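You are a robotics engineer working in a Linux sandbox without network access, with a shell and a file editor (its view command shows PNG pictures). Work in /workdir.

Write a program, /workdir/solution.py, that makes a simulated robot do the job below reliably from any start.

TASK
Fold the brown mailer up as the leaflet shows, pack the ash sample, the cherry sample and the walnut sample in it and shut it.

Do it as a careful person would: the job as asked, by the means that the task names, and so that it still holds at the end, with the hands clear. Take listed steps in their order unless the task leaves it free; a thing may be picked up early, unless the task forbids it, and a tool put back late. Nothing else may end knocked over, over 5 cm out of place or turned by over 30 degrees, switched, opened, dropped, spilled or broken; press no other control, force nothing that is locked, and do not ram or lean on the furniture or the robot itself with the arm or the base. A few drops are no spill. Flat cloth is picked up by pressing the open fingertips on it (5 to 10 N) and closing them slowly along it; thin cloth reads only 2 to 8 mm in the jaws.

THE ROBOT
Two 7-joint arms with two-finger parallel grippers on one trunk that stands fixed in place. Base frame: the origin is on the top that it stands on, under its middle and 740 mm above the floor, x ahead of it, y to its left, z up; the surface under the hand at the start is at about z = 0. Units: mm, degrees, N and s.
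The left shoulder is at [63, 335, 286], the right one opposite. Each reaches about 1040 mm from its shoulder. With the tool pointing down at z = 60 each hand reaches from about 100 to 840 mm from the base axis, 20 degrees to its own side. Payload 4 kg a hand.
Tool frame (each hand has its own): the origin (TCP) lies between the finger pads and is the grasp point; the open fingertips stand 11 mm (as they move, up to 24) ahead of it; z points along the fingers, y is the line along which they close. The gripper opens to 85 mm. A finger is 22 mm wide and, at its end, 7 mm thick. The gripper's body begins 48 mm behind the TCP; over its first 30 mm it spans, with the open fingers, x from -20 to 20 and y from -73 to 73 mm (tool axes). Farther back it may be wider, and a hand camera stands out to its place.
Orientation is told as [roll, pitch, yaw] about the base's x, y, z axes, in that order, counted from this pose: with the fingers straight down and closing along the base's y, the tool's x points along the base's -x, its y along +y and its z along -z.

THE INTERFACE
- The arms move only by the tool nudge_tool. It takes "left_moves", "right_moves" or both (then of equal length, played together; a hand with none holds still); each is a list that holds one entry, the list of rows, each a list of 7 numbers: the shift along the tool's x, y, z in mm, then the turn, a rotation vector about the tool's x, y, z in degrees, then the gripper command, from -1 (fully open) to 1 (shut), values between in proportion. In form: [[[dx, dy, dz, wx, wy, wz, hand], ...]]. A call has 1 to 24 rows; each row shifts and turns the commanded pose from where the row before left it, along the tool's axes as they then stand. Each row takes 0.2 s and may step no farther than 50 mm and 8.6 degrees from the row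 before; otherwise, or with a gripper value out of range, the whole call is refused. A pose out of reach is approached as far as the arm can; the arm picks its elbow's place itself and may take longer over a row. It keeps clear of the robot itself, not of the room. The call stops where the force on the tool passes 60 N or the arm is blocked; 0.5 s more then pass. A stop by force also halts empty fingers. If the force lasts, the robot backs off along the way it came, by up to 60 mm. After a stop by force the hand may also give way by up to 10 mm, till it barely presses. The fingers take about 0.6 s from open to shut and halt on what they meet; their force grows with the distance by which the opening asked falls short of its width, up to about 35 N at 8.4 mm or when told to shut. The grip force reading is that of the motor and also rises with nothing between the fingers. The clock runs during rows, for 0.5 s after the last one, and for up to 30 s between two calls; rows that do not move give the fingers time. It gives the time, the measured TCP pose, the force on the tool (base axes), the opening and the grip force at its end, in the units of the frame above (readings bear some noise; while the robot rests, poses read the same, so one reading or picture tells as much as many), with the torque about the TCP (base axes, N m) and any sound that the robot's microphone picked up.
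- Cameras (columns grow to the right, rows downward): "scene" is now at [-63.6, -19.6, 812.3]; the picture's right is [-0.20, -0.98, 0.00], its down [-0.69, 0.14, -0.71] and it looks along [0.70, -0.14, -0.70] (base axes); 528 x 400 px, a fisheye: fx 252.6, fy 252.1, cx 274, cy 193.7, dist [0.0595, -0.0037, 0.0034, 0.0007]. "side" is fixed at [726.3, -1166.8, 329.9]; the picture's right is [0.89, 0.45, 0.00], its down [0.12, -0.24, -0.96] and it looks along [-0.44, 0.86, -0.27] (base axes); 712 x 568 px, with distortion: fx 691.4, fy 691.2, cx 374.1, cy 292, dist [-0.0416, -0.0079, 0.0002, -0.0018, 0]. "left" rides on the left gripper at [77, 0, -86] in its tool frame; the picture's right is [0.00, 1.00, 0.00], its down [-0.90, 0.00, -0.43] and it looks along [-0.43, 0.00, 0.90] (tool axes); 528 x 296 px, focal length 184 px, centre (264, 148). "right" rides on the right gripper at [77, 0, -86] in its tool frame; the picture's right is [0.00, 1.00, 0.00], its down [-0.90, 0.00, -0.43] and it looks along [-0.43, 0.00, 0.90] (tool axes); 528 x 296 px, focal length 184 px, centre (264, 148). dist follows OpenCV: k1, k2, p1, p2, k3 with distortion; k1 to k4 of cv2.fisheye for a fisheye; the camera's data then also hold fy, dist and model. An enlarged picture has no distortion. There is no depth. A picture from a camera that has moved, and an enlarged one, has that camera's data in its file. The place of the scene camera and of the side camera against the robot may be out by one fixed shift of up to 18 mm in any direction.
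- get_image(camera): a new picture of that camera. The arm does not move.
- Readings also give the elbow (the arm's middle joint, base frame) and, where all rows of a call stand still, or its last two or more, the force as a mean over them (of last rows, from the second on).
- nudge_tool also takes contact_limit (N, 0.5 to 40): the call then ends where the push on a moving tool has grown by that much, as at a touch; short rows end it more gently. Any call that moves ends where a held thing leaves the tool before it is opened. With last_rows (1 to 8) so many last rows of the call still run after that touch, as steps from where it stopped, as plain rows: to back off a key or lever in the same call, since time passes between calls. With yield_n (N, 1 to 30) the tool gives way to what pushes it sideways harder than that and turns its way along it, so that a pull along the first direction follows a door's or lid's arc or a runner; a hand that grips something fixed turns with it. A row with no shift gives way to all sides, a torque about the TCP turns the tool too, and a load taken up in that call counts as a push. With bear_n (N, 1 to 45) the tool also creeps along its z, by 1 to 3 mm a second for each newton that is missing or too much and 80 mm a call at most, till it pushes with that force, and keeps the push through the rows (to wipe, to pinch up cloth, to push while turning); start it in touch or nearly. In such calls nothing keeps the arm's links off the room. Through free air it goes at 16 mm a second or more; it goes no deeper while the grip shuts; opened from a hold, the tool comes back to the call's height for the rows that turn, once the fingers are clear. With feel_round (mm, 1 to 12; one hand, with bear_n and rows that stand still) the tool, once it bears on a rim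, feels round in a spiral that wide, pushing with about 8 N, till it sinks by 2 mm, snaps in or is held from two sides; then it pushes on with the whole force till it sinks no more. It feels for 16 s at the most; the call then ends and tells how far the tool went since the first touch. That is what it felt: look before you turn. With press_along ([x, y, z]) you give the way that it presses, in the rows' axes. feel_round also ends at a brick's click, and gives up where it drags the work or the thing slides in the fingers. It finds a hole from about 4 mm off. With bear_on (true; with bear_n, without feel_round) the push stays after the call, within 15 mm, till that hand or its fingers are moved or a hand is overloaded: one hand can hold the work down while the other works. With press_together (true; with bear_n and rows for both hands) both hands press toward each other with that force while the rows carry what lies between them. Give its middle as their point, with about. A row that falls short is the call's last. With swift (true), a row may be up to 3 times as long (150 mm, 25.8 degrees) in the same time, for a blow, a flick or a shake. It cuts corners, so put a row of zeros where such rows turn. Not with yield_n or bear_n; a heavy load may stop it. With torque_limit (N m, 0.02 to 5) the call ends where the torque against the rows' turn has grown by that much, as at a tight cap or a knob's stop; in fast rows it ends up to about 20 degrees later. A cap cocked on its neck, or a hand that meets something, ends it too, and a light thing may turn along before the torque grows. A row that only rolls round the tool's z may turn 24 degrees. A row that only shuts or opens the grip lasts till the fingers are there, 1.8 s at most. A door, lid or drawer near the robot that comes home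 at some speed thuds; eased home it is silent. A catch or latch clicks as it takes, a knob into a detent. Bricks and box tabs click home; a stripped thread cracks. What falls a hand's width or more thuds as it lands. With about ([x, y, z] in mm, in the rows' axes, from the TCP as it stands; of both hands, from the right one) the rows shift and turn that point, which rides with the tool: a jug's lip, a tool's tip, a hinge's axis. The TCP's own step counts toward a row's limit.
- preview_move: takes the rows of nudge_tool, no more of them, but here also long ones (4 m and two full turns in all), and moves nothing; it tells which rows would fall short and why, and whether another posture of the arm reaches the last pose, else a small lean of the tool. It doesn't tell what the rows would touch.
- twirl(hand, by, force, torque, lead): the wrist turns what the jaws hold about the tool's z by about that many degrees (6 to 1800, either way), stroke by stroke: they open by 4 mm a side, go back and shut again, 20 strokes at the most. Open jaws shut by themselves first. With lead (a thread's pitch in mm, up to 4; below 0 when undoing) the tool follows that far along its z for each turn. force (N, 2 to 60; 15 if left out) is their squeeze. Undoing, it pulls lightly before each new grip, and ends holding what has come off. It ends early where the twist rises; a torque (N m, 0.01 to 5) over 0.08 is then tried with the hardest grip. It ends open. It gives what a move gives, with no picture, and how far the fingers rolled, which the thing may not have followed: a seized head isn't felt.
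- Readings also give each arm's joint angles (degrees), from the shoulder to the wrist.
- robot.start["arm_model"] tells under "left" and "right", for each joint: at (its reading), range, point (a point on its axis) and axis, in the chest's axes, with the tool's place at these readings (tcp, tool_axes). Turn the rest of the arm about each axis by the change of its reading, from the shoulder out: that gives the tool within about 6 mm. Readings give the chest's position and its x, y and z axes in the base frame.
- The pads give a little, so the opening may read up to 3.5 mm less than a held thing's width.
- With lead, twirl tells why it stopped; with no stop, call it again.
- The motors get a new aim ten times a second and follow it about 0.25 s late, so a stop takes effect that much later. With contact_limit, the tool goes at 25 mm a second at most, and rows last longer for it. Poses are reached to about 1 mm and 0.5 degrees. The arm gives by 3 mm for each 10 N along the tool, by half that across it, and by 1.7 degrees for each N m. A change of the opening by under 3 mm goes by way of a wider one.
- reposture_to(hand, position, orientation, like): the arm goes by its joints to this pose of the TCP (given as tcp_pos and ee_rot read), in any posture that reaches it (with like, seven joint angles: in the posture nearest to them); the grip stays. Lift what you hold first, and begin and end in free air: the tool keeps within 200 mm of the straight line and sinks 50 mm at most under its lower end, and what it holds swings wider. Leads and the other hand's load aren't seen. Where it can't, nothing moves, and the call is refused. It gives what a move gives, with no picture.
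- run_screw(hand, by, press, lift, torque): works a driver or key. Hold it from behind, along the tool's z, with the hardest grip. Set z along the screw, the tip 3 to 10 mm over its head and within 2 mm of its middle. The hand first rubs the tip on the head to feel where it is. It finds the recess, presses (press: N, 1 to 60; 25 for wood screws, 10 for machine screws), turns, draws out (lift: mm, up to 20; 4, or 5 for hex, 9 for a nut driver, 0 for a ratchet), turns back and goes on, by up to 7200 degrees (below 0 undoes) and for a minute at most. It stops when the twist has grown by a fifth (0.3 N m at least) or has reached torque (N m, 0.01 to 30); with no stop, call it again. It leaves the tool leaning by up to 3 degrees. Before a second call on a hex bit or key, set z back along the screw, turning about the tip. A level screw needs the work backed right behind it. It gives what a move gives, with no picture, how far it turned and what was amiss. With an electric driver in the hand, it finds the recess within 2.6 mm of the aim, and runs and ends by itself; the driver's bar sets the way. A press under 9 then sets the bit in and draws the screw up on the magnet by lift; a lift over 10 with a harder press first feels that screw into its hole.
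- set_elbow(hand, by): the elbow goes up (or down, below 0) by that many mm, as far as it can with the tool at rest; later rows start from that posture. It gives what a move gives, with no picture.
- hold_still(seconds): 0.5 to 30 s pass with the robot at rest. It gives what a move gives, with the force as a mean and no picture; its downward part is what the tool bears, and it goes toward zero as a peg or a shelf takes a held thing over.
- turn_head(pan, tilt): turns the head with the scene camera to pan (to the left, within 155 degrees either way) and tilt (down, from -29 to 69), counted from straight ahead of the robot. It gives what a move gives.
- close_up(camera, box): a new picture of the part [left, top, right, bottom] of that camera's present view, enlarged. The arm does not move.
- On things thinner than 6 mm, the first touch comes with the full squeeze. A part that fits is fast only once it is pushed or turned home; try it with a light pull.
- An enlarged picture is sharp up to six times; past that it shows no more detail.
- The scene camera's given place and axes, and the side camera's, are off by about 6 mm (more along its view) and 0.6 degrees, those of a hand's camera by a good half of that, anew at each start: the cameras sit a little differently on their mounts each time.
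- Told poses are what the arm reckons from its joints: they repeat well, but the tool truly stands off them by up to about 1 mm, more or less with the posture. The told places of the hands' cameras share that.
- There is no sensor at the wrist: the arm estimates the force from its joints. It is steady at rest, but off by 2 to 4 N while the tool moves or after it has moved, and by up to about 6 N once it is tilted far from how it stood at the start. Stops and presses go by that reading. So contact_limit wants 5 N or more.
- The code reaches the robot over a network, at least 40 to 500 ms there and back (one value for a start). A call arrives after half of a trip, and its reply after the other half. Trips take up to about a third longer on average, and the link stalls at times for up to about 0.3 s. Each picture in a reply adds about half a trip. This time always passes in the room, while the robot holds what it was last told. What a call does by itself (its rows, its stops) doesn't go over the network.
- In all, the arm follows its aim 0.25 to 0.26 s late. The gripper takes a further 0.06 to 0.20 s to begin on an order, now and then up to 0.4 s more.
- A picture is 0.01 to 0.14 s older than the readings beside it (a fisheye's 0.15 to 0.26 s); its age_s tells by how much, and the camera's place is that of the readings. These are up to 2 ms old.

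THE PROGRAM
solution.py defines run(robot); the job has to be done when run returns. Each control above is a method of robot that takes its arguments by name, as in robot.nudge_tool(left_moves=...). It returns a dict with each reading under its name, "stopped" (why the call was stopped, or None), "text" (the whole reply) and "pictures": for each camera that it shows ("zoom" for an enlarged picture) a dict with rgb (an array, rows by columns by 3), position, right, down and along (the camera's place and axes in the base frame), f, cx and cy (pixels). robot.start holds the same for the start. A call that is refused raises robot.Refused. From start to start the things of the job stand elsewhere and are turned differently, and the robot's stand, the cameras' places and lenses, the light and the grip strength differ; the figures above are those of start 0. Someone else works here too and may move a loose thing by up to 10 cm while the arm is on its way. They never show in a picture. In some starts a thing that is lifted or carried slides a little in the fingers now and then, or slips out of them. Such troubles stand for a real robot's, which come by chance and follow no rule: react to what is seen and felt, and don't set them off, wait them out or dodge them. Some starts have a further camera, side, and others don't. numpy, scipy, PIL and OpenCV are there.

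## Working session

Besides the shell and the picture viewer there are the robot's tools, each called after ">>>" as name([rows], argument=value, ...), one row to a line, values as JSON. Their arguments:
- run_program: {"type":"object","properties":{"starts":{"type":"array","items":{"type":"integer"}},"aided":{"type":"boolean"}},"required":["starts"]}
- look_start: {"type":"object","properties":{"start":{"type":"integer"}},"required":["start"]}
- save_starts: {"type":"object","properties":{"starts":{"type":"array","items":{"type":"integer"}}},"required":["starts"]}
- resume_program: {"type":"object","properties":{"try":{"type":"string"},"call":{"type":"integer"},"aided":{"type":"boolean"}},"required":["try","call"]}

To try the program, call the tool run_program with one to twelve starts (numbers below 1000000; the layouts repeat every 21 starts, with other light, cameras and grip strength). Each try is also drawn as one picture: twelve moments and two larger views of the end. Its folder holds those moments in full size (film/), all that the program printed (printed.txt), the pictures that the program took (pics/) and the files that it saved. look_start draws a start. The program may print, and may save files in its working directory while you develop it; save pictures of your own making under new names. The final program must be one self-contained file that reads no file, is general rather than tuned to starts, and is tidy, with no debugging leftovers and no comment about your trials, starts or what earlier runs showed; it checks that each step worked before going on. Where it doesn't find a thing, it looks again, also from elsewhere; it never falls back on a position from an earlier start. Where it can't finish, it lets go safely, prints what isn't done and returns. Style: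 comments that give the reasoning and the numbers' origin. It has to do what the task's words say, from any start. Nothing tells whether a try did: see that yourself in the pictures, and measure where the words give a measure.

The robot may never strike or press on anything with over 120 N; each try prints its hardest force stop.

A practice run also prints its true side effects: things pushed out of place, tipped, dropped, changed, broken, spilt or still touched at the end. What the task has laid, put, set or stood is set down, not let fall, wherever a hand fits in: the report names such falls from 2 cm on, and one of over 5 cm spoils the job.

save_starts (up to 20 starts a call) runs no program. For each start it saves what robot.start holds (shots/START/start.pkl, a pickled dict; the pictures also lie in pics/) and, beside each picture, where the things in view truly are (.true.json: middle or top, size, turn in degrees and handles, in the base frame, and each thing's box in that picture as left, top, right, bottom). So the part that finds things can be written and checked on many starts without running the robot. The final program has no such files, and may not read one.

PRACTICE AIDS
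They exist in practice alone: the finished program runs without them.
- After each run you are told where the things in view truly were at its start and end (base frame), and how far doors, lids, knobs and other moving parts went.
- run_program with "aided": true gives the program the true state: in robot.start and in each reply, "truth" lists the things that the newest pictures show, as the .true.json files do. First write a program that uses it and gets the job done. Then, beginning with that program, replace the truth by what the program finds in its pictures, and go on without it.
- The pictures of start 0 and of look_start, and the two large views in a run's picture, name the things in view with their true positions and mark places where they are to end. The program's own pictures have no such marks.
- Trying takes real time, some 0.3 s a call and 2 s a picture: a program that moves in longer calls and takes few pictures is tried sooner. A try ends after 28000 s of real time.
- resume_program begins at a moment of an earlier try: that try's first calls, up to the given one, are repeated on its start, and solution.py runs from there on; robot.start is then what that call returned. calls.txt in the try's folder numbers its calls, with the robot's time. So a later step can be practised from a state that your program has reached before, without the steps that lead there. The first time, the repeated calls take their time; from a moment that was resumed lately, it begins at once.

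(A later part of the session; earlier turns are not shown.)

```bash
cd /workdir && for r in 039 040 041 042 044; do echo == $r; grep -E "^(pinch|press|roll)|> (pinch|press|roll)|SOUND" runs/${r}_start17/log.txt | sed -E 's/ (Rbacear|Rfroear|lid|tuc)=[-0-9?]+//g' | cut -c1-135 | head -24; done; sed -n '/pinch g/,/press38/p' runs/048_start9/log.txt | head -5 | cut -c1-150; grep -A3 "STOP" runs/048_start15/log.txt | head -3 | cut -c1-300; tail -n 30 runs/048_start15/calls.txt | cut -c1-260 | head -30
```

```text
== 039
press g2 #13 t248 l -98.3 -51.5 99.6 F -0.5 -2.7 12.1 w0 | r -99.7 30.7 45.1 F -1.6 0.2 1.5 w11
  > press Ltop=58 Linn=120 Lout=90 Lfroear=90 Lbacear=90 fro=82 bac=82 | box 1 0 2 yaw 0 tilt 0
press g3 #15 t251 l -100.4 -51.7 99.0 F 2.3 -5.7 24.3 w0 | r -100.4 30.9 45.1 F -4.0 0.8 1.1 w11
  > press Ltop=63 Linn=115 Lout=90 Lfroear=90 Lbacear=90 fro=82 bac=82 | box 0 0 5 yaw 0 tilt 2
press g4 #17 t253 l -103.3 -51.4 98.0 F 5.2 -7.3 39.2 w0 | r -102.4 31.9 44.8 F -6.7 2.0 1.3 w11
  > press Ltop=71 Linn=109 Lout=90 Lfroear=90 Lbacear=90 fro=83 bac=83 | box 0 0 9 yaw -1 tilt 4
   SOUND heard: click, click
== 040
pinch g3 #7 t241 l 67.1 -11.2 103.7 F -2.0 -1.6 -0.6 w0 | r -100.4 32.2 45.4 F -0.7 0.2 1.1 w12
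  > pinch Ltop=56 Linn=120 Lout=90 Lfroear=90 Lbacear=90 fro=82 bac=82 | box -1 2 2 yaw 0 tilt 0
press20 g3 #11 t247 l -99.9 -57.6 99.8 F 0.8 -4.0 19.0 w0 | r -100.7 32.3 45.3 F -2.0 0.9 1.4 w11
  > press20 Ltop=58 Linn=119 Lout=90 Lfroear=90 Lbacear=90 fro=82 bac=82 | box -1 2 3 yaw 0 tilt 1
press35 g2 #13 t250 l -101.1 -57.4 98.7 F 2.5 -7.3 34.0 w0 | r -101.6 32.5 45.4 F -3.5 2.0 1.6 w11
  > press35 Ltop=66 Linn=113 Lout=90 Lfroear=90 Lbacear=90 fro=83 bac=83 | box -0 1 6 yaw 0 tilt 2
press45 g2 #15 t253 l -99.5 -57.3 98.5 F -1.4 -1.9 3.2 w0 | r -100.9 32.2 45.8 F -0.6 0.5 1.5 w11
  > press45 Ltop=73 Linn=107 Lout=90 Lfroear=90 Lbacear=90 fro=83 bac=83 | box -0 1 3 yaw -1 tilt 1
   SOUND heard: click, click
press45 g5 #17 t255 l -105.5 -56.8 97.0 F 3.7 -8.0 38.6 w0 | r -103.8 33.0 45.4 F -4.2 1.2 1.6 w13
  > press45 Ltop=81 Linn=100 Lout=90 Lfroear=90 Lbacear=90 fro=84 bac=84 | box -1 -0 12 yaw -2 tilt 6
== 041
pinch g3 #7 t241 l 67.2 -11.8 103.5 F -0.3 0.4 0.3 w0 | r -100.2 32.1 45.4 F -0.6 0.4 0.3 w12
  > pinch Ltop=56 Linn=120 Lout=90 Lfroear=90 Lbacear=90 fro=82 bac=82 | box -0 1 2 yaw 0 tilt 0
press16 g2 #11 t248 l -98.6 -58.0 99.8 F -1.3 -1.4 8.4 w0 | r -100.3 32.2 45.2 F -0.9 0.6 0.8 w12
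  > press16 Ltop=57 Linn=120 Lout=90 Lfroear=90 Lbacear=90 fro=82 bac=82 | box -1 2 2 yaw 0 tilt 0
press32 g2 #13 t252 l -99.5 -58.0 99.6 F -0.7 -3.8 15.7 w0 | r -100.5 32.3 45.3 F -1.9 1.2 0.4 w11
  > press32 Ltop=59 Linn=118 Lout=90 Lfroear=90 Lbacear=90 fro=82 bac=82 | box -1 2 3 yaw 0 tilt 1
press44 g2 #15 t256 l -99.6 -57.9 98.6 F 0.9 -6.0 24.1 w0 | r -100.7 32.5 45.4 F -2.5 1.6 0.8 w11
  > press44 Ltop=68 Linn=111 Lout=90 Lfroear=90 Lbacear=90 fro=83 bac=83 | box -0 1 3 yaw 0 tilt 1
press49 g2 #17 t259 l -98.7 -57.7 98.1 F -1.6 -4.5 34.2 w0 | r -100.4 32.4 45.7 F -1.7 2.4 1.0 w11
  > press49 Ltop=70 Linn=109 Lout=90 Lfroear=90 Lbacear=90 fro=83 bac=83 | box -0 1 2 yaw 0 tilt 1
press49 g1 #19 t263 l -99.3 -57.5 98.0 F -0.9 -6.4 39.7 w0 | r -100.5 32.4 45.7 F -2.6 2.4 0.7 w11
  > press49 Ltop=70 Linn=109 Lout=90 Lfroear=90 Lbacear=90 fro=83 bac=83 | box -0 1 3 yaw -1 tilt 1
   SOUND heard: click, click
== 042
pinch g4 #7 t241 l 67.1 -11.7 103.4 F -1.9 -1.5 -0.4 w0 | r -100.1 31.6 45.5 F -0.7 0.3 1.3 w12
  > pinch Ltop=56 Linn=120 Lout=90 Lfroear=90 Lbacear=90 fro=82 bac=82 | box -1 2 2 yaw 0 tilt 0
press20 g3 #11 t248 l -99.4 -56.8 99.5 F 0.4 -5.0 19.4 w0 | r -100.5 31.8 45.5 F -2.2 1.2 1.9 w11
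  > press20 Ltop=58 Linn=119 Lout=90 Lfroear=90 Lbacear=90 fro=82 bac=82 | box -0 2 3 yaw 0 tilt 1
press32 g2 #13 t251 l -98.6 -56.7 98.5 F 0.5 -6.8 31.7 w0 | r -100.5 32.1 45.6 F -2.9 1.7 1.5 w11
  > press32 Ltop=67 Linn=111 Lout=90 Lfroear=90 Lbacear=90 fro=83 bac=83 | box -0 2 3 yaw 0 tilt 1
press38 g2 #15 t253 l -98.9 -56.7 98.2 F 1.6 -7.2 38.1 w0 | r -100.6 32.2 45.7 F -3.2 2.2 1.6 w11
  > press38 Ltop=70 Linn=109 Lout=90 Lfroear=90 Lbacear=90 fro=83 bac=83 | box -0 2 3 yaw 0 tilt 1
press38 g14 #18 t258 l -97.9 -56.4 98.1 F -1.8 -6.4 37.7 w0 | r -100.3 32.4 45.7 F -1.8 3.8 1.6 w11
  > press38 Ltop=70 Linn=109 Lout=90 Lfroear=90 Lbacear=90 fro=83 bac=83 | box -0 2 2 yaw 0 tilt 0
press38 g20 #21 t262 l -97.6 -56.3 97.6 F -2.5 -6.3 37.7 w0 | r -100.7 32.4 45.6 F -2.4 4.4 1.2 w10
  > press38 Ltop=75 Linn=106 Lout=90 Lfroear=90 Lbacear=90 fro=83 bac=83 | box -0 2 2 yaw 0 tilt 0
   SOUND heard: click, click
press42 g0 #23 t265 l -97.0 -56.2 96.6 F -1.8 -6.0 37.0 w0 | r -100.3 32.1 46.1 F -0.4 1.1 0.3 w10
  > press42 Ltop=84 Linn=96 Lout=90 Lfroear=90 Lbacear=90 fro=84 bac=84 | box -0 2 2 yaw 0 tilt 0
  > roll100 Ltop=84 Linn=96 Lout=90 Lfroear=90 Lbacear=90 Rout=90 fro=84 bac=84? Rtop=11 Rinn=86 | box -4 -0 2 yaw 0 tilt 0
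roll #74 t375 l 97.6 -0.7 78.7 F 1.1 0.1 2.4 w46
  > roll145 Ltop=84 Linn=96 Lout=90 Lfroear=90 Lbacear=90 Rout=87 fro=84 bac=84? Rtop=6 Rinn=127 | box -4 -0 2 yaw 0 tilt 0
roll #77 t379 l 94.4 -0.5 72.1 F -4.1 -0.4 4.7 w31
pinch g4 #84 t390 l 100.3 32.5 50.2 F 0.8 -0.8 2.5 w12 | r -50.6 1.7 107.9 F -0.6 -0.3 0.3 w0
  > pinch Ltop=84 Linn=96 Lout=90 Lfroear=90 Lbacear=90 Rout=90 fro=85? bac=84? Rtop=55 Rinn=122 | box 1 2 2 yaw 0 tilt 0
== 044
pinch g4 #2 t390 l 99.2 30.7 50.2 F 0.8 -0.8 2.5 w12 | r -51.4 0.2 108.2 F -0.6 -0.3 0.3 w0
  > pinch Rinn=121 Rout=90 Rtop=55 Ltop=84 Linn=96 Lout=90 Lfroear=90 Lbacear=90 bac=85 | box 0 0 2 yaw 0 tilt 0
   SOUND heard: click, click
press20 g1 #6 t399 l 99.0 30.7 49.2 F 0.4 0.7 -0.9 w10 | r 93.8 -59.3 96.1 F -0.8 -0.4 20.3 w0
  > press20 Rinn=100 Rout=90 Rtop=81 Ltop=84 Linn=96 Lout=90? Lfroear=90? Lbacear=90 bac=85 fro=85 | box -0 -1 2 yaw 0 tilt 0
rolled #23 t423 l 100.3 -35.9 65.9 F 1.5 -3.2 1.0 w10 | r -76.1 58.6 151.7 F -2.3 -0.6 0.8 w24
  > rolled Rinn=101 Rout=90 Rtop=79 Ltop=84 Linn=96? Lout=90? Lfroear=90? Lbacear=90 bac=85? fro=85 Llidwin=151 | box 0 0 4 yaw 0 tilt 
rolled #46 t473 l 74.7 58.4 150.8 F -1.0 0.2 2.6 w23 | r -100.7 -32.3 68.5 F 0.3 -3.4 -1.0 w10
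  > rolled Rinn=101? Rout=90? Rtop=77 Ltop=83 Linn=98 Lout=90 Lfroear=90 Lbacear=90 bac=85? fro=85 Llidwin=90 | box -0 -2 2 yaw -2 tilt
   SOUND heard: thud
pinch g6 #165 t292 l 67.8 -11.1 99.8 F 1.7 -0.8 -3.8 w0 | r -98.2 31.9 49.7 F 0.4 -1.6 -1.4 w10
press20 g4 #168 t297 l -96.9 -57.8 99.9 F 2.5 -1.6 18.9 w0 | r -98.4 32.1 49.4 F -2.5 -0.5 -1.0 w10
press32 g3 #169 t299 l -97.3 -57.6 99.0 F 3.8 -4.9 31.5 w0 | r -98.6 32.4 49.4 F -2.3 0.6 -1.0 w10
press38 g4 #170 t301 l -97.1 -57.5 98.3 F 4.7 -5.3 36.8 w0 | r -98.1 32.6 49.4 F -2.5 1.7 -0.3 w10
pinch g4 #235 t429 l 99.7 32.6 49.8 F 2.7 -2.5 -0.5 w11 | r -51.5 3.5 108.5 F -1.5 -2.0 -2.1 w0
   STOP nudge_tool clock: 304.4 left_tcp_pos: [451.9, -289.4, 92.7] left_ee_rot: [2.9, -37.2, -120.1] left_wrist_force: [1.0, 3.0, -0.1] left_mean force: [3.86, 6.34, 37.8] left_ft_torque: [-0.06, -0.02, -0.12] left_gripper_width: 0.0 left_gripper_force: 30.4 left_joint angles: 
press38 g7 #173 t304 l -98.7 -61.1 92.7 F 0.6 -3.1 -0.1 w0 | r -100.4 33.6 49.7 F -0.2 1.5 0.3 w9
press42 g36 #175 t313 l -102.7 -59.3 92.1 F 13.3 -14.1 38.8 w0 | r -101.4 33.9 49.3 F -2.4 2.8 0.4 w10
154 275.1 s nudge_tool
155 277.0 s nudge_tool
156 279.2 s nudge_tool
157 280.6 s nudge_tool
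158 280.7 s get_image
159 280.8 s get_image
160 280.9 s close_up
161 282.7 s nudge_tool
162 284.3 s nudge_tool
163 285.0 s nudge_tool
164 286.5 s nudge_tool
165 289.0 s nudge_tool
166 290.2 s nudge_tool
167 292.1 s nudge_tool
168 294.1 s nudge_tool
169 296.1 s nudge_tool
170 298.0 s nudge_tool
171 300.0 s nudge_tool
172 301.7 s nudge_tool
173 304.4 s nudge_tool
174 310.9 s nudge_tool
175 312.9 s nudge_tool
176 315.2 s nudge_tool
177 317.6 s nudge_tool
178 319.6 s nudge_tool
179 321.6 s nudge_tool
180 323.3 s nudge_tool
181 325.3 s nudge_tool
182 326.0 s nudge_tool
183 327.0 s nudge_tool
```

```bash
cd /workdir && ls && wc -l *.py src/*.py 2>/dev/null; cat mk.sh
```

```text
__pycache__
dev
dry.py
mk.sh
pics
pr.sh
pr2.sh
runs
sh.py
shots
show_truth.py
solution.py
start0
   99 dry.py
   13 sh.py
   10 show_truth.py
 1459 solution.py
 1581 total
#!/bin/bash
# usage: mk.sh name ... (dev files, without .py) ; a_geom b_arm z_dev are always included
cd /workdir; (echo "RUNID=$(date +%s)"; cat dev/a_geom.py dev/b_arm.py; for f in "$@"; do cat dev/$f.py; done; cat dev/z_dev.py) > solution.py; python3 -m py_compile solution.py
```

```bash
cd /workdir && cat dev/a_geom.py dev/b_arm.py
```

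```text
import math
import re

import numpy as np
import cv2
from scipy.linalg import block_diag
from scipy.spatial.transform import Rotation

# ---------------------------------------------------------------- geometry

HANDS = ("left", "right")
UP = np.array([0., 0., 1.])
FINGERS_DOWN = np.diag([-1., 1., -1.])    # the tool's axes at [0, 0, 0]


def vec(*a):
    return np.array(a, float)


def unit(v):
    return np.asarray(v, float) / (np.linalg.norm(v) + 1e-12)


def cos(deg):
    return np.cos(np.radians(deg))


def sin(deg):
    return np.sin(np.radians(deg))


def wrap(deg):
    return (deg + 180) % 360 - 180


def heading(v):
    return np.degrees(np.arctan2(v[1], v[0]))


def toward(deg):
    return vec(cos(deg), sin(deg), 0)


def turn(axis, deg):
    return Rotation.from_rotvec(unit(axis) * np.radians(deg)).as_matrix()


def angle_between(R0, R1):
    return np.degrees(Rotation.from_matrix(R0.T @ R1).magnitude())


def tool(camera_side, lean_to=UP, lean=0):
    """Fingers down, camera toward `camera_side`; then the wrist is leant toward `lean_to`."""
    x = unit(camera_side)
    R = np.column_stack([x, np.cross(-UP, x), -UP])
    return turn(np.cross(UP, lean_to), lean) @ R if lean else R


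class Frame:
    """A place and a heading on the table."""

    def __init__(self, centre, yaw):
        self.c, self.yaw, self.M = vec(centre[0], centre[1], 0), float(wrap(yaw)), turn(UP, yaw)
        self.U, self.V = self.M.T[:2]

    def __call__(self, u, v, z=0):
        return self.c + self.M @ vec(u, v, z)

    def out(self, points):
        return self.c + np.asarray(points, float) @ self.M.T

    def local(self, points):
        return (np.asarray(points, float) - self.c) @ self.M


# The table runs obliquely past the robot: these point to its back and along it to the right.
BACK, ALONG = toward(45), toward(-45)


def st(back, along):
    return back * BACK + along * ALONG


# ---------------------------------------------------------------- the arms

# Shoulder, link lengths and joint senses are read off robot.start["arm_model"].
SHOULDER = {"left": vec(60, 330, 286), "right": vec(60, -330, 286)}
SENSE = {"left": vec(-1, 1, 1, 1, 1, 1, 1), "right": vec(1, 1, -1, 1, -1, 1, -1)}
RANGE = np.array([[-175, 175], [-126, 126], [-175, 175], [2, 145], [-175, 175], [-117, 117], [-175, 175]])
UPPER_ARM, FOREARM, WRIST_TO_TCP = 420.8, 314.4, 309.5
TIP = 23.8    # the shut fingertips stand this far ahead of the TCP


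def arm_points(hand, p, R, swivel=0):
    """Shoulder, elbow and wrist for a tool pose (swivel 0: elbow at its highest), or None."""
    S, W = SHOULDER[hand], p - WRIST_TO_TCP * R[:, 2]
    d = np.linalg.norm(W - S)
    if not 245 < d < UPPER_ARM + FOREARM - 1:    # 245: the elbow's limit of 145 degrees
        return None
    n = (W - S) / d
    along = (UPPER_ARM ** 2 - FOREARM ** 2 + d * d) / (2 * d)
    return S, S + along * n + np.sqrt(UPPER_ARM ** 2 - along ** 2) * (turn(n, swivel) @ unit(UP - n * n[2])), W


def joints(hand, p, R, swivel=0, flip=False):
    """Joint angles for a tool pose, or None where it is out of reach."""
    points = arm_points(hand, p, R, swivel)
    if points is None:
        return None
    S, E, W = points
    q, M = [], np.eye(3)
    for link, flipped in ((E - S, False), (W - E, False), (R[:, 2], flip)):
        d = M.T @ unit(link)
        roll, bend = heading(d), np.degrees(np.arccos(np.clip(d[2], -1, 1)))
        q += [roll + 180, -bend] if flipped else [roll, bend]
        M = M @ turn(UP, q[-2]) @ turn([0, 1, 0], q[-1])
    return wrap(vec(*q, heading(-M.T @ R[:, 0])) * SENSE[hand])


def spare(q):
    """Degrees left to the nearest joint limit."""
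    return -99. if q is None else float(np.minimum(q - RANGE[:, 0], RANGE[:, 1] - q).min())


class Trouble(Exception):
    """A step did not come out as it should."""


class Rig:
    """Moves the hands through poses given in the base frame, and checks that they got there."""

    def __init__(self, robot):
        self.robot, self.now, self.heard, self.carrying = robot, robot.start, 0, False
        self.aim = {h: self.pose(h) for h in HANDS}    # rows count from the commanded pose
        self.opening = {h: float(np.clip(self.width(h), 0, 85)) for h in HANDS}

    def pose(self, hand):
        R = Rotation.from_euler("xyz", self.now[hand + "_ee_rot"], degrees=True).as_matrix()
        return vec(*self.now[hand + "_tcp_pos"]), R @ FINGERS_DOWN

    def force(self, hand):
        return vec(*self.now[hand + "_wrist_force"])

    def width(self, hand):
        return self.now[hand + "_gripper_width"]

    def call(self, control, **arguments):
        reply = getattr(self.robot, control)(**arguments)
        if "left_tcp_pos" in reply:
            self.now = reply
        self.heard += reply["text"].count("click")
        return reply

    def rows(self, ways, step, swing):
        """Rows for one or both hands. A way is a list of (position, axes[, opening])."""
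        rows, stage = {h: [] for h in ways}, []
        state = {h: (*self.aim[h], self.opening[h]) for h in ways}
        for i in range(max(map(len, ways.values()))):
            goals, count = {}, 1
            for h, way in ways.items():
                p, R, *w = way[min(i, len(way) - 1)]
                goals[h] = (p, R, w[0] if w else state[h][2])
                count = max(count, np.linalg.norm(p - state[h][0]) / step, angle_between(state[h][1], R) / swing)
            count = int(np.ceil(count - 1e-6))
            stage += [i] * count
            for h, (p, R, w) in goals.items():
                p0, axes, w0 = state[h]
                spin = Rotation.from_matrix(axes.T @ R).as_rotvec() / count
                for k in range(1, count + 1):
                    grip = np.clip(1 - (w0 + (w - w0) * k / count) / 42.5, -1, 1)
                    rows[h].append([float(x) for x in (*axes.T @ (p - p0) / count, *np.degrees(spin), grip)])
                    axes = axes @ Rotation.from_rotvec(spin).as_matrix()
                state[h] = (p, R, w)
        return rows, stage, state

    def move(self, ways, step=40, swing=8, rest=0, **options):
        """Plays the ways together. Returns True where a contact_limit ended the move."""
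        rows, stage, goal = self.rows(ways, step, swing)
        for h in rows:
            rows[h] += [[0.] * 6 + rows[h][-1][6:]] * rest
        for first in range(0, len(next(iter(rows.values()))), 24):
            reply = self.call("nudge_tool", **{h + "_moves": [r[first:first + 24]] for h, r in rows.items()}, **options)
            short = "out of reach" in reply["text"]
            if "left the tool" in (reply["stopped"] or "") and not self.carrying:
                # Card that gives way between the fingers is taken for a slip: go on from there.
                row = first + int(re.search(r"row (\d+)", reply["stopped"])[1])
                for h in ways:
                    self.aim[h], self.opening[h] = self.pose(h), 42.5 * (1 - rows[h][row - 1][6])
                done = stage[min(row, len(stage)) - 1]
                return self.move({h: way[min(done, len(way) - 1):] for h, way in ways.items()}, step, swing, rest, **options)
            if reply["stopped"] or short:
                for h in ways:
                    p = self.pose(h)[0]
                    if "as far along" in (reply["stopped"] or "") and len(ways[h]) == 1:
                        line = unit(goal[h][0] - self.aim[h][0])    # the aim stays on the rows' line
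                        self.aim[h] = (self.aim[h][0] + line * ((p - self.aim[h][0]) @ line), goal[h][1])
                    else:
                        self.aim[h] = self.pose(h)
                    self.opening[h] = goal[h][2]
                if "contact_limit" in options and not short:
                    return True
                raise Trouble("the %s hand stopped short: %s" % (" and ".join(ways), reply["stopped"] or "out of reach"))
        for h in ways:
            self.aim[h], self.opening[h] = goal[h][:2], goal[h][2]
        return False

    def to(self, hand, p, R=None, opening=None, **options):
        R = self.aim[hand][1] if R is None else R
        return self.move({hand: [(p, R, self.opening[hand] if opening is None else opening)]}, **options)

    def by(self, hand, shift, **options):
        return self.to(hand, self.aim[hand][0] + shift, **options)

    def grip(self, hand, opening):
        self.to(hand, self.aim[hand][0], opening=opening)

    def posture(self, hand, p, R, swivel=0, flips=(False, True)):
        """Goes by the joints, into the posture with the elbow up and the forearm least twisted."""
        like = max((joints(hand, p, R, swivel, flip) for flip in flips),
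                   key=lambda q: -999 if q is None else min(spare(q), 25) - abs(q[4]) / 10)
        if like is None:
            raise Trouble("a pose of the %s hand is out of reach" % hand)
        self.call("reposture_to", hand=hand, position=p.tolist(), like=like.tolist(),
                  orientation=Rotation.from_matrix(R @ FINGERS_DOWN).as_euler("xyz", degrees=True).tolist())
        there = self.pose(hand)
        if np.linalg.norm(there[0] - p) > 5 or angle_between(there[1], R) > 3:
            self.aim[hand] = there
            raise Trouble("the %s arm did not reach its posture" % hand)
        self.aim[hand] = (p, R)
```

```bash
cd /workdir && cat dev/f_prim.py dev/g_fold.py
```

```text
# ---------------------------------------------------------------- folding: the single moves

# Corners of the two shut fingertips, from the middle of their end face (tool axes).
TIP_CORNERS = np.array([(a * x, b * y, z) for x, y, z in ((9, 6.5, 0), (11, 6.5, -3), (8, 12.6, -7))
                        for a in (1, -1) for b in (1, -1)])


def ahead(opening):
    """How far the tips stand ahead of the TCP: they swing on 57 mm links (11 open, 23.8 shut)."""
    return np.sqrt(57.15 ** 2 - (opening / 2 - 6.2) ** 2) - 33


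def pad_at(P, out, camera_side, lean, opening):
    """The pose that puts the end of the outer finger's pad at P; the fingers part along `out`."""
    R = tool(camera_side, out, lean)
    return P - R @ vec(0, np.sign(R[:, 1] @ out) * opening / 2, ahead(opening)), R, opening


class Crease:
    """A point on a crease, the way its panel lies when flat, and the way it rises."""

    def __init__(self, point, flat, rise=UP):
        self.point, self.flat, self.rise = point, flat, rise

    def way(self, angle):
        return self.flat * cos(angle) + self.rise * sin(angle)

    def push(self, angle, radius, R):
        """The pose in which the shut tips touch the panel's outer face."""
        normal = self.way(angle + 90)
        tip = self.point + radius * self.way(angle) - (1.5 + (TIP_CORNERS @ R.T @ normal).max()) * normal
        return tip - TIP * R[:, 2], R, 0

    def angle(self, p, R):
        """The panel's angle while the shut tips push it."""
        angles = np.arange(0, 180, .25)
        gaps = [abs((self.push(a, 0, R)[0] - p) @ self.way(a + 90)) for a in angles]
        return angles[np.argmin(gaps)]


def hold_down(rig, hand, P, R, over, force=30):
    """Presses the shut tips on the card at P, coming down from `over` mm above."""
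    p = tips_at(P, R)[0]
    rig.move({hand: [(p + over * UP, R, 0), (p + 12 * UP, R)]})
    rig.to(hand, p - 2 * UP, step=6)
    rig.call("nudge_tool", **{hand + "_moves": [[[0, 0, 0, 0, 0, 0, 1]] * 4]},
             bear_n=force, bear_on=True, press_along=(R.T @ -UP).tolist())


def lift_off(rig, hand, height, way=UP):
    rig.by(hand, 25 * way)
    rig.aim[hand] = rig.pose(hand)    # the press had shifted the aim
    rig.by(hand, (height - 25) * way)


def pry(rig, hand, crease, length, camera_side, angle, squeeze=10):
    """Lifts a flat panel by friction on its cut edge; no fingertip can get under it.
    It takes 5 N on the edge, that is 4.5 mm of the arm's give; 7 mm leaves a margin."""
    def at(r, z):    # leant by 6 degrees, the inner finger clears the card
        return pad_at(crease.point * [1, 1, 0] + crease.flat * r + z * UP, crease.flat, camera_side, 6, 50)

    def give(along):
        return (rig.pose(hand)[0] - rig.aim[hand][0]) @ along

    rig.move({hand: [at(length + 10, 45), at(length + 10, 6), at(length + 7, 2)]})
    r = length - squeeze
    rig.move({hand: [at(length + 5, -1.5), at(r, -1.5)]}, step=4)
    for _ in range(3):
        if give(crease.flat) > squeeze - 1.5:
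            break
        r -= squeeze - give(crease.flat)
        rig.move({hand: [at(r, -1.5)]}, step=4)
    shift = r + squeeze - length
    rig.say(f'edge give {give(crease.flat):.1f} shift {shift:.1f}', [hand]) #dev
    radius = lambda a: length - np.interp(a, (25, 60), (squeeze, 5))    # less squeeze as the pad comes to bear the panel
    rig.move({hand: [at(shift + radius(a) * cos(a), radius(a) * sin(a)) for a in np.arange(0, angle + 1, 5)]}, rest=5)
    rig.say(f'lifted give {give(crease.way(angle)):.1f}', [hand]) #dev
    top = (length + 4) * sin(angle)
    return at, top


def sweep(rig, hand, crease, radius, first, last, R, sink=0):
    """Pushes a panel round its crease and holds it there while the crease takes its set."""
    axes = R if callable(R) else lambda a: R

    def at(a):
        p, R, w = crease.push(a, radius, axes(min(a, last)))
        return p - sink * (a - first) / (last - first) * UP, R, w

    rig.move({hand: [at(a) for a in np.linspace(first, last, int((last - first) / 10) + 2)]}, step=20)
    aim = last
    for _ in range(3):    # the arm gives
        short = last - crease.angle(*rig.pose(hand))
        rig.say(f'short {short:.1f}', [hand]) #dev
        if short < 1.5 or aim > last + 15:
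            break
        aim += short
        rig.move({hand: [at(aim)]})
    rig.call("hold_still", seconds=9)
    return at
# ---------------------------------------------------------------- folding: walls, ears and sides

def scoop(rig, hand, crease, camera_side, start, radii, last, lean):
    """Raises a whole chain of panels with the open pad, from under its pried-up end."""
    def at(a, r, lean_now=None):
        return pad_at(crease.point + r * crease.way(a), crease.flat, camera_side,
                      lean - a / 4 if lean_now is None else lean_now, 50)

    def low(r, z):
        return pad_at(crease.point * [1, 1, 0] + r * crease.flat + z * UP, crease.flat, camera_side, lean, 50)

    rig.move({hand: [low(start + 15, 45), low(start + 10, 8)]})
    rig.move({hand: [low(radii[0], 8)] + [at(a, np.interp(a, (10, last), radii)) for a in np.linspace(10, last, 12)]},
             step=20, rest=5)
    return at


def front_wall(rig, B):
    U, V, hand = B.U, B.V, "left"
    lk = lambda t: rig.look(t, at=(0, 0, 60), half=200) #dev
    rig.expect(['front']) #dev
    hold_down(rig, "right", B(-75, 52, 3), tool(-U, V, 24), 70)
    rig.to(hand, B(120, -140, 100))
    at, top = pry(rig, hand, Crease(B(-70, -61.5, 1.5), -V), 68, -U, 80)
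    rig.move({hand: [at(25, top), at(75, top + 10)]})
    crease, R = Crease(B(55, -61.5, 1.5), -V), tool(-U, -V, 15)
    rig.move({hand: [(B(55, -150, 105), R, 0), crease.push(20, 82, R)]})
    sweep(rig, hand, crease, 52, 25, 146, R)
    lk('front') #dev
    rig.move({hand: [crease.push(a, 56, R) for a in range(135, 65, -13)] + [(B(55, -110, 130), R)]})
    lift_off(rig, "right", 100)
    lk('free') #dev


def back_wall(rig, B):
    U, V, hand = B.U, B.V, "right"
    lk = lambda t: rig.look(t, at=(0, 90, 100), half=260) #dev
    rig.expect(['back','lid','tuck',('wing',1),('wing',-1)],angles={'front':90,('front ear',1):-22,('front ear',-1):-22}) #dev
    rig.to(hand, B(-70, 290, 110))
    hold_down(rig, "left", B(-50, -20, 3), tool(-V, -V, 9), 110)
    at, top = pry(rig, hand, Crease(B(-55, 250.4, 1.5), V), 61, -U, 70, squeeze=7)
    rig.move({hand: [at(30, top), at(80, top)]})
    crease = Crease(B(-60, 61.5, 1.5), V)
    at = scoop(rig, hand, crease, -U, 250, (212, 200), 85, 45)

    def R(a):
        return tool(-U, V, 55 - max(a - 30, 0) / 12)

    rig.move({hand: [at(70, 215), at(55, 245), at(42, 285, 45), crease.push(22, 285, R(0)), crease.push(12, 200, R(0))]})
    rig.move({hand: [crease.push(18, 110, R(0)), crease.push(32, 62, R(0))]}, step=25)
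    crease = Crease(B(-70, 61.5, 1.5), V)
    sweep(rig, hand, crease, 52, 42, 151, R)
    lk('back') #dev
    rig.move({hand: [crease.push(a, 55, R(a)) for a in range(135, 55, -13)] + [crease.push(15, 170, R(0))]})
    rig.expect(angles={'back':84,'lid':-39,'tuck':26,('back ear',1):-31,('back ear',-1):-31}) #dev
    lk('free') #dev


def ear(rig, hand, B, side, end):
    out, inward = side * B.U, -end * B.V
    lk = lambda t: rig.look(t, at=(side * 110, 0, 60), half=190) #dev
    name = ("back ear" if end > 0 else "front ear", side); rig.expect([name]) #dev
    crease = Crease(B(side * 100, end * 62.3, 32), out, inward)

    def R(a):
        slant = np.interp(a, (50, 150), (5, 38 if end > 0 else 17))
        way = out * cos(slant) + inward * sin(slant)
        roll = 0 if end > 0 else np.interp(a, (20, 110), (0, 90))
        return tool(turn(UP, -side * roll) @ way, way, np.interp(a, (100, 150), (44, 36)))

    def fork(a, r):
        across = R(0)[:, 1] * np.sign(R(0)[:, 1] @ inward)
        return crease.point + r * crease.way(a) + (max(a, 0) / 7 - 15) * UP + 23 * across - ahead(50) * R(0)[:, 2], R(0), 50

    def outside(pose, far, up=0):
        return (pose[0] + far * out + up * UP, *pose[1:])

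    rig.move({hand: [outside(fork(-47, 56), 75, 30), outside(fork(-47, 56), 40), fork(-47, 56)]})
    rig.move({hand: [fork(a, 46) for a in range(-30, 61, 15)]}, rest=5)
    rig.move({hand: [fork(35, 48), outside(fork(20, 48), 50), outside(crease.push(0, 48, R(0)), 45), crease.push(0, 48, R(0))]})
    lk('behind') #dev
    at = sweep(rig, hand, crease, 44, 10, 154, R, sink=14)
    lk('ear') #dev
    rig.move({hand: [at(a) for a in range(140, 70, -13)] + [outside(at(75), 85, 20)]})
    rig.expect(angles={name: 90}) #dev
    lk('free') #dev


def on_side(raised, curled, reach):
    """(inward, up) of the point on the inner wall's outer face that lies `reach` from its crease,
    while the outer wall is `raised` and the two creases of the top are `curled` in all."""
    parts = ((69.2, raised), (7.2, raised + curled / 2), (reach, raised + curled), (1.5, raised + curled - 90))
    return vec(0, 1.5) + sum(length * vec(-cos(a), sin(a)) for length, a in parts)


def side_wall(rig, hand, B, side):
    out, camera_side = side * B.U, -B.V
    lk = lambda t: rig.look(t, at=(side * 110, 0, 60), half=170) #dev
    rig.expect([(n,side) for n in('outer','top','inner')]) #dev
    at, top = pry(rig, hand, Crease(B(side * 175.8, 0, 1.5), out), 69, camera_side, 72, squeeze=8)
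    rig.move({hand: [at(32, top), at(90, top)]})
    lk('pried') #dev

    def outer(point, lean, opening=50):
        return pad_at(B(side * (103 - point[0]), 0, point[1]), out, camera_side, lean, opening)

    def inner(point, lean, opening=50):
        return outer(point - opening * vec(cos(lean), sin(lean)), lean, opening)

    rig.move({hand: [outer((-165, 45), 30), outer((-150, 14), 34)]})
    curl = [outer(on_side(raised, 40 + .73 * raised, 31), 36 - raised / 4) for raised in np.linspace(10, 76, 9)]
    rig.move({hand: [outer((-112, 14), 36)] + curl}, step=20, rest=10)
    lk('scooped') #dev
    rig.move({hand: curl[:2:-1] + [outer((-85, 80), 20), outer((-85, 135), 20), inner((-115, 145), 25), inner((-100, 84), 38)]})
    lk('outside') #dev
    rig.move({hand: [inner(on_side(raised, raised + 10, 31), 42) for raised in range(25, 76, 10)]}, step=15)
    lk('up') #dev
    for way in ([(82, 92, 49), (90, 100, 46)], [(90, 115, 44), (90, 130, 43), (90, 145, 41)]):
        poses = []
        for raised, curled, height in way:
            low = vec(-1.5 - height * cos(raised), height)
            across = on_side(raised, curled, 31) - low
            poses.append(outer(low, heading(across), np.linalg.norm(across)))
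        rig.move({hand: poses}, step=10, swing=5)
        lk(f'roll{curled}'); rig.say('roll', [hand]) #dev
    rig.move({hand: [outer((-1.5, 36), 0, 22), outer((-3.6, 31), 0, 16)]}, step=5)
    rig.expect(angles={(n,side):90 for n in('outer','top','inner')}) #dev


def lock_side(rig, hand, B, side):
    out, other, heard = side * B.U, HANDS[hand == "left"], rig.heard
    def lk(t): rig.say(t+' g%.0f'%rig.now[hand+'_gripper_force']); rig.look(t,at=(side*90,0,60),half=150) #dev
    rig.expect([(n,side) for n in('outer','top','inner','front ear','back ear')]) #dev
    R = tool(-B.V, B.V, 15)
    rig.move({hand: [(B(side * 99.4, 26, 26) - ahead(16) * R[:, 2], R, 16)]}, step=6, swing=4)
    rig.to(hand, rig.aim[hand][0], opening=10, rest=3)
    lift_off(rig, other, 95)
    lk('pinch') #dev
    R = tool(-B.V, -B.V, 31 - 5 * side)
    p = tips_at(B(side * 97, -45, 76) + out * ((rig.pose(hand)[0] - B.c) @ out - 99.4), R)[0]
    rig.move({other: [(p + 25 * UP - 20 * B.V - 130 * out, R), (p + 16 * UP - 20 * B.V, R), (p + 8 * UP, R)]})
    rig.to(other, p - UP, step=4)
    for force, opening in ((20, 10), (32, 10), (38, 10), (38, 0), (38, 9), (42, 0), (42, 9), (44, 4), (44, 10)):
        if opening != rig.opening[hand]:
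            rig.to(hand, rig.aim[hand][0], opening=opening, rest=5)
        if rig.heard == heard:
            back = -1.6 * np.clip((rig.pose(other)[0] - p) @ out + (force < 35), -3, 3) * R.T @ out
            rig.call("nudge_tool", **{other + "_moves": [[[*(back / 4).tolist(), 0, 0, 0, 1]] * 4 + [[0] * 6 + [1]] * 3]},
                     bear_n=force, bear_on=True, press_along=(R.T @ -UP).tolist())
        lk('press%d' % force) #dev
        if rig.heard > heard:
            break
    lift_off(rig, other, 70, unit(UP - B.V / 2))
    if rig.heard == heard:
        raise Trouble("the tabs of a side wall did not click home")


def slide(rig, hand, B, goal):
    """Slides the box to the goal by what the hand has hold of."""
    p, R = rig.aim[hand]
    frames = [Frame(B.c + k * (goal.c - B.c), B.yaw + k * wrap(goal.yaw - B.yaw)) for k in np.linspace(0, 1, 7)[1:]]
    rig.move({hand: [(F.out(B.local(p)) + UP, F.M @ B.M.T @ R) for F in frames]}, step=16, swing=4)
```

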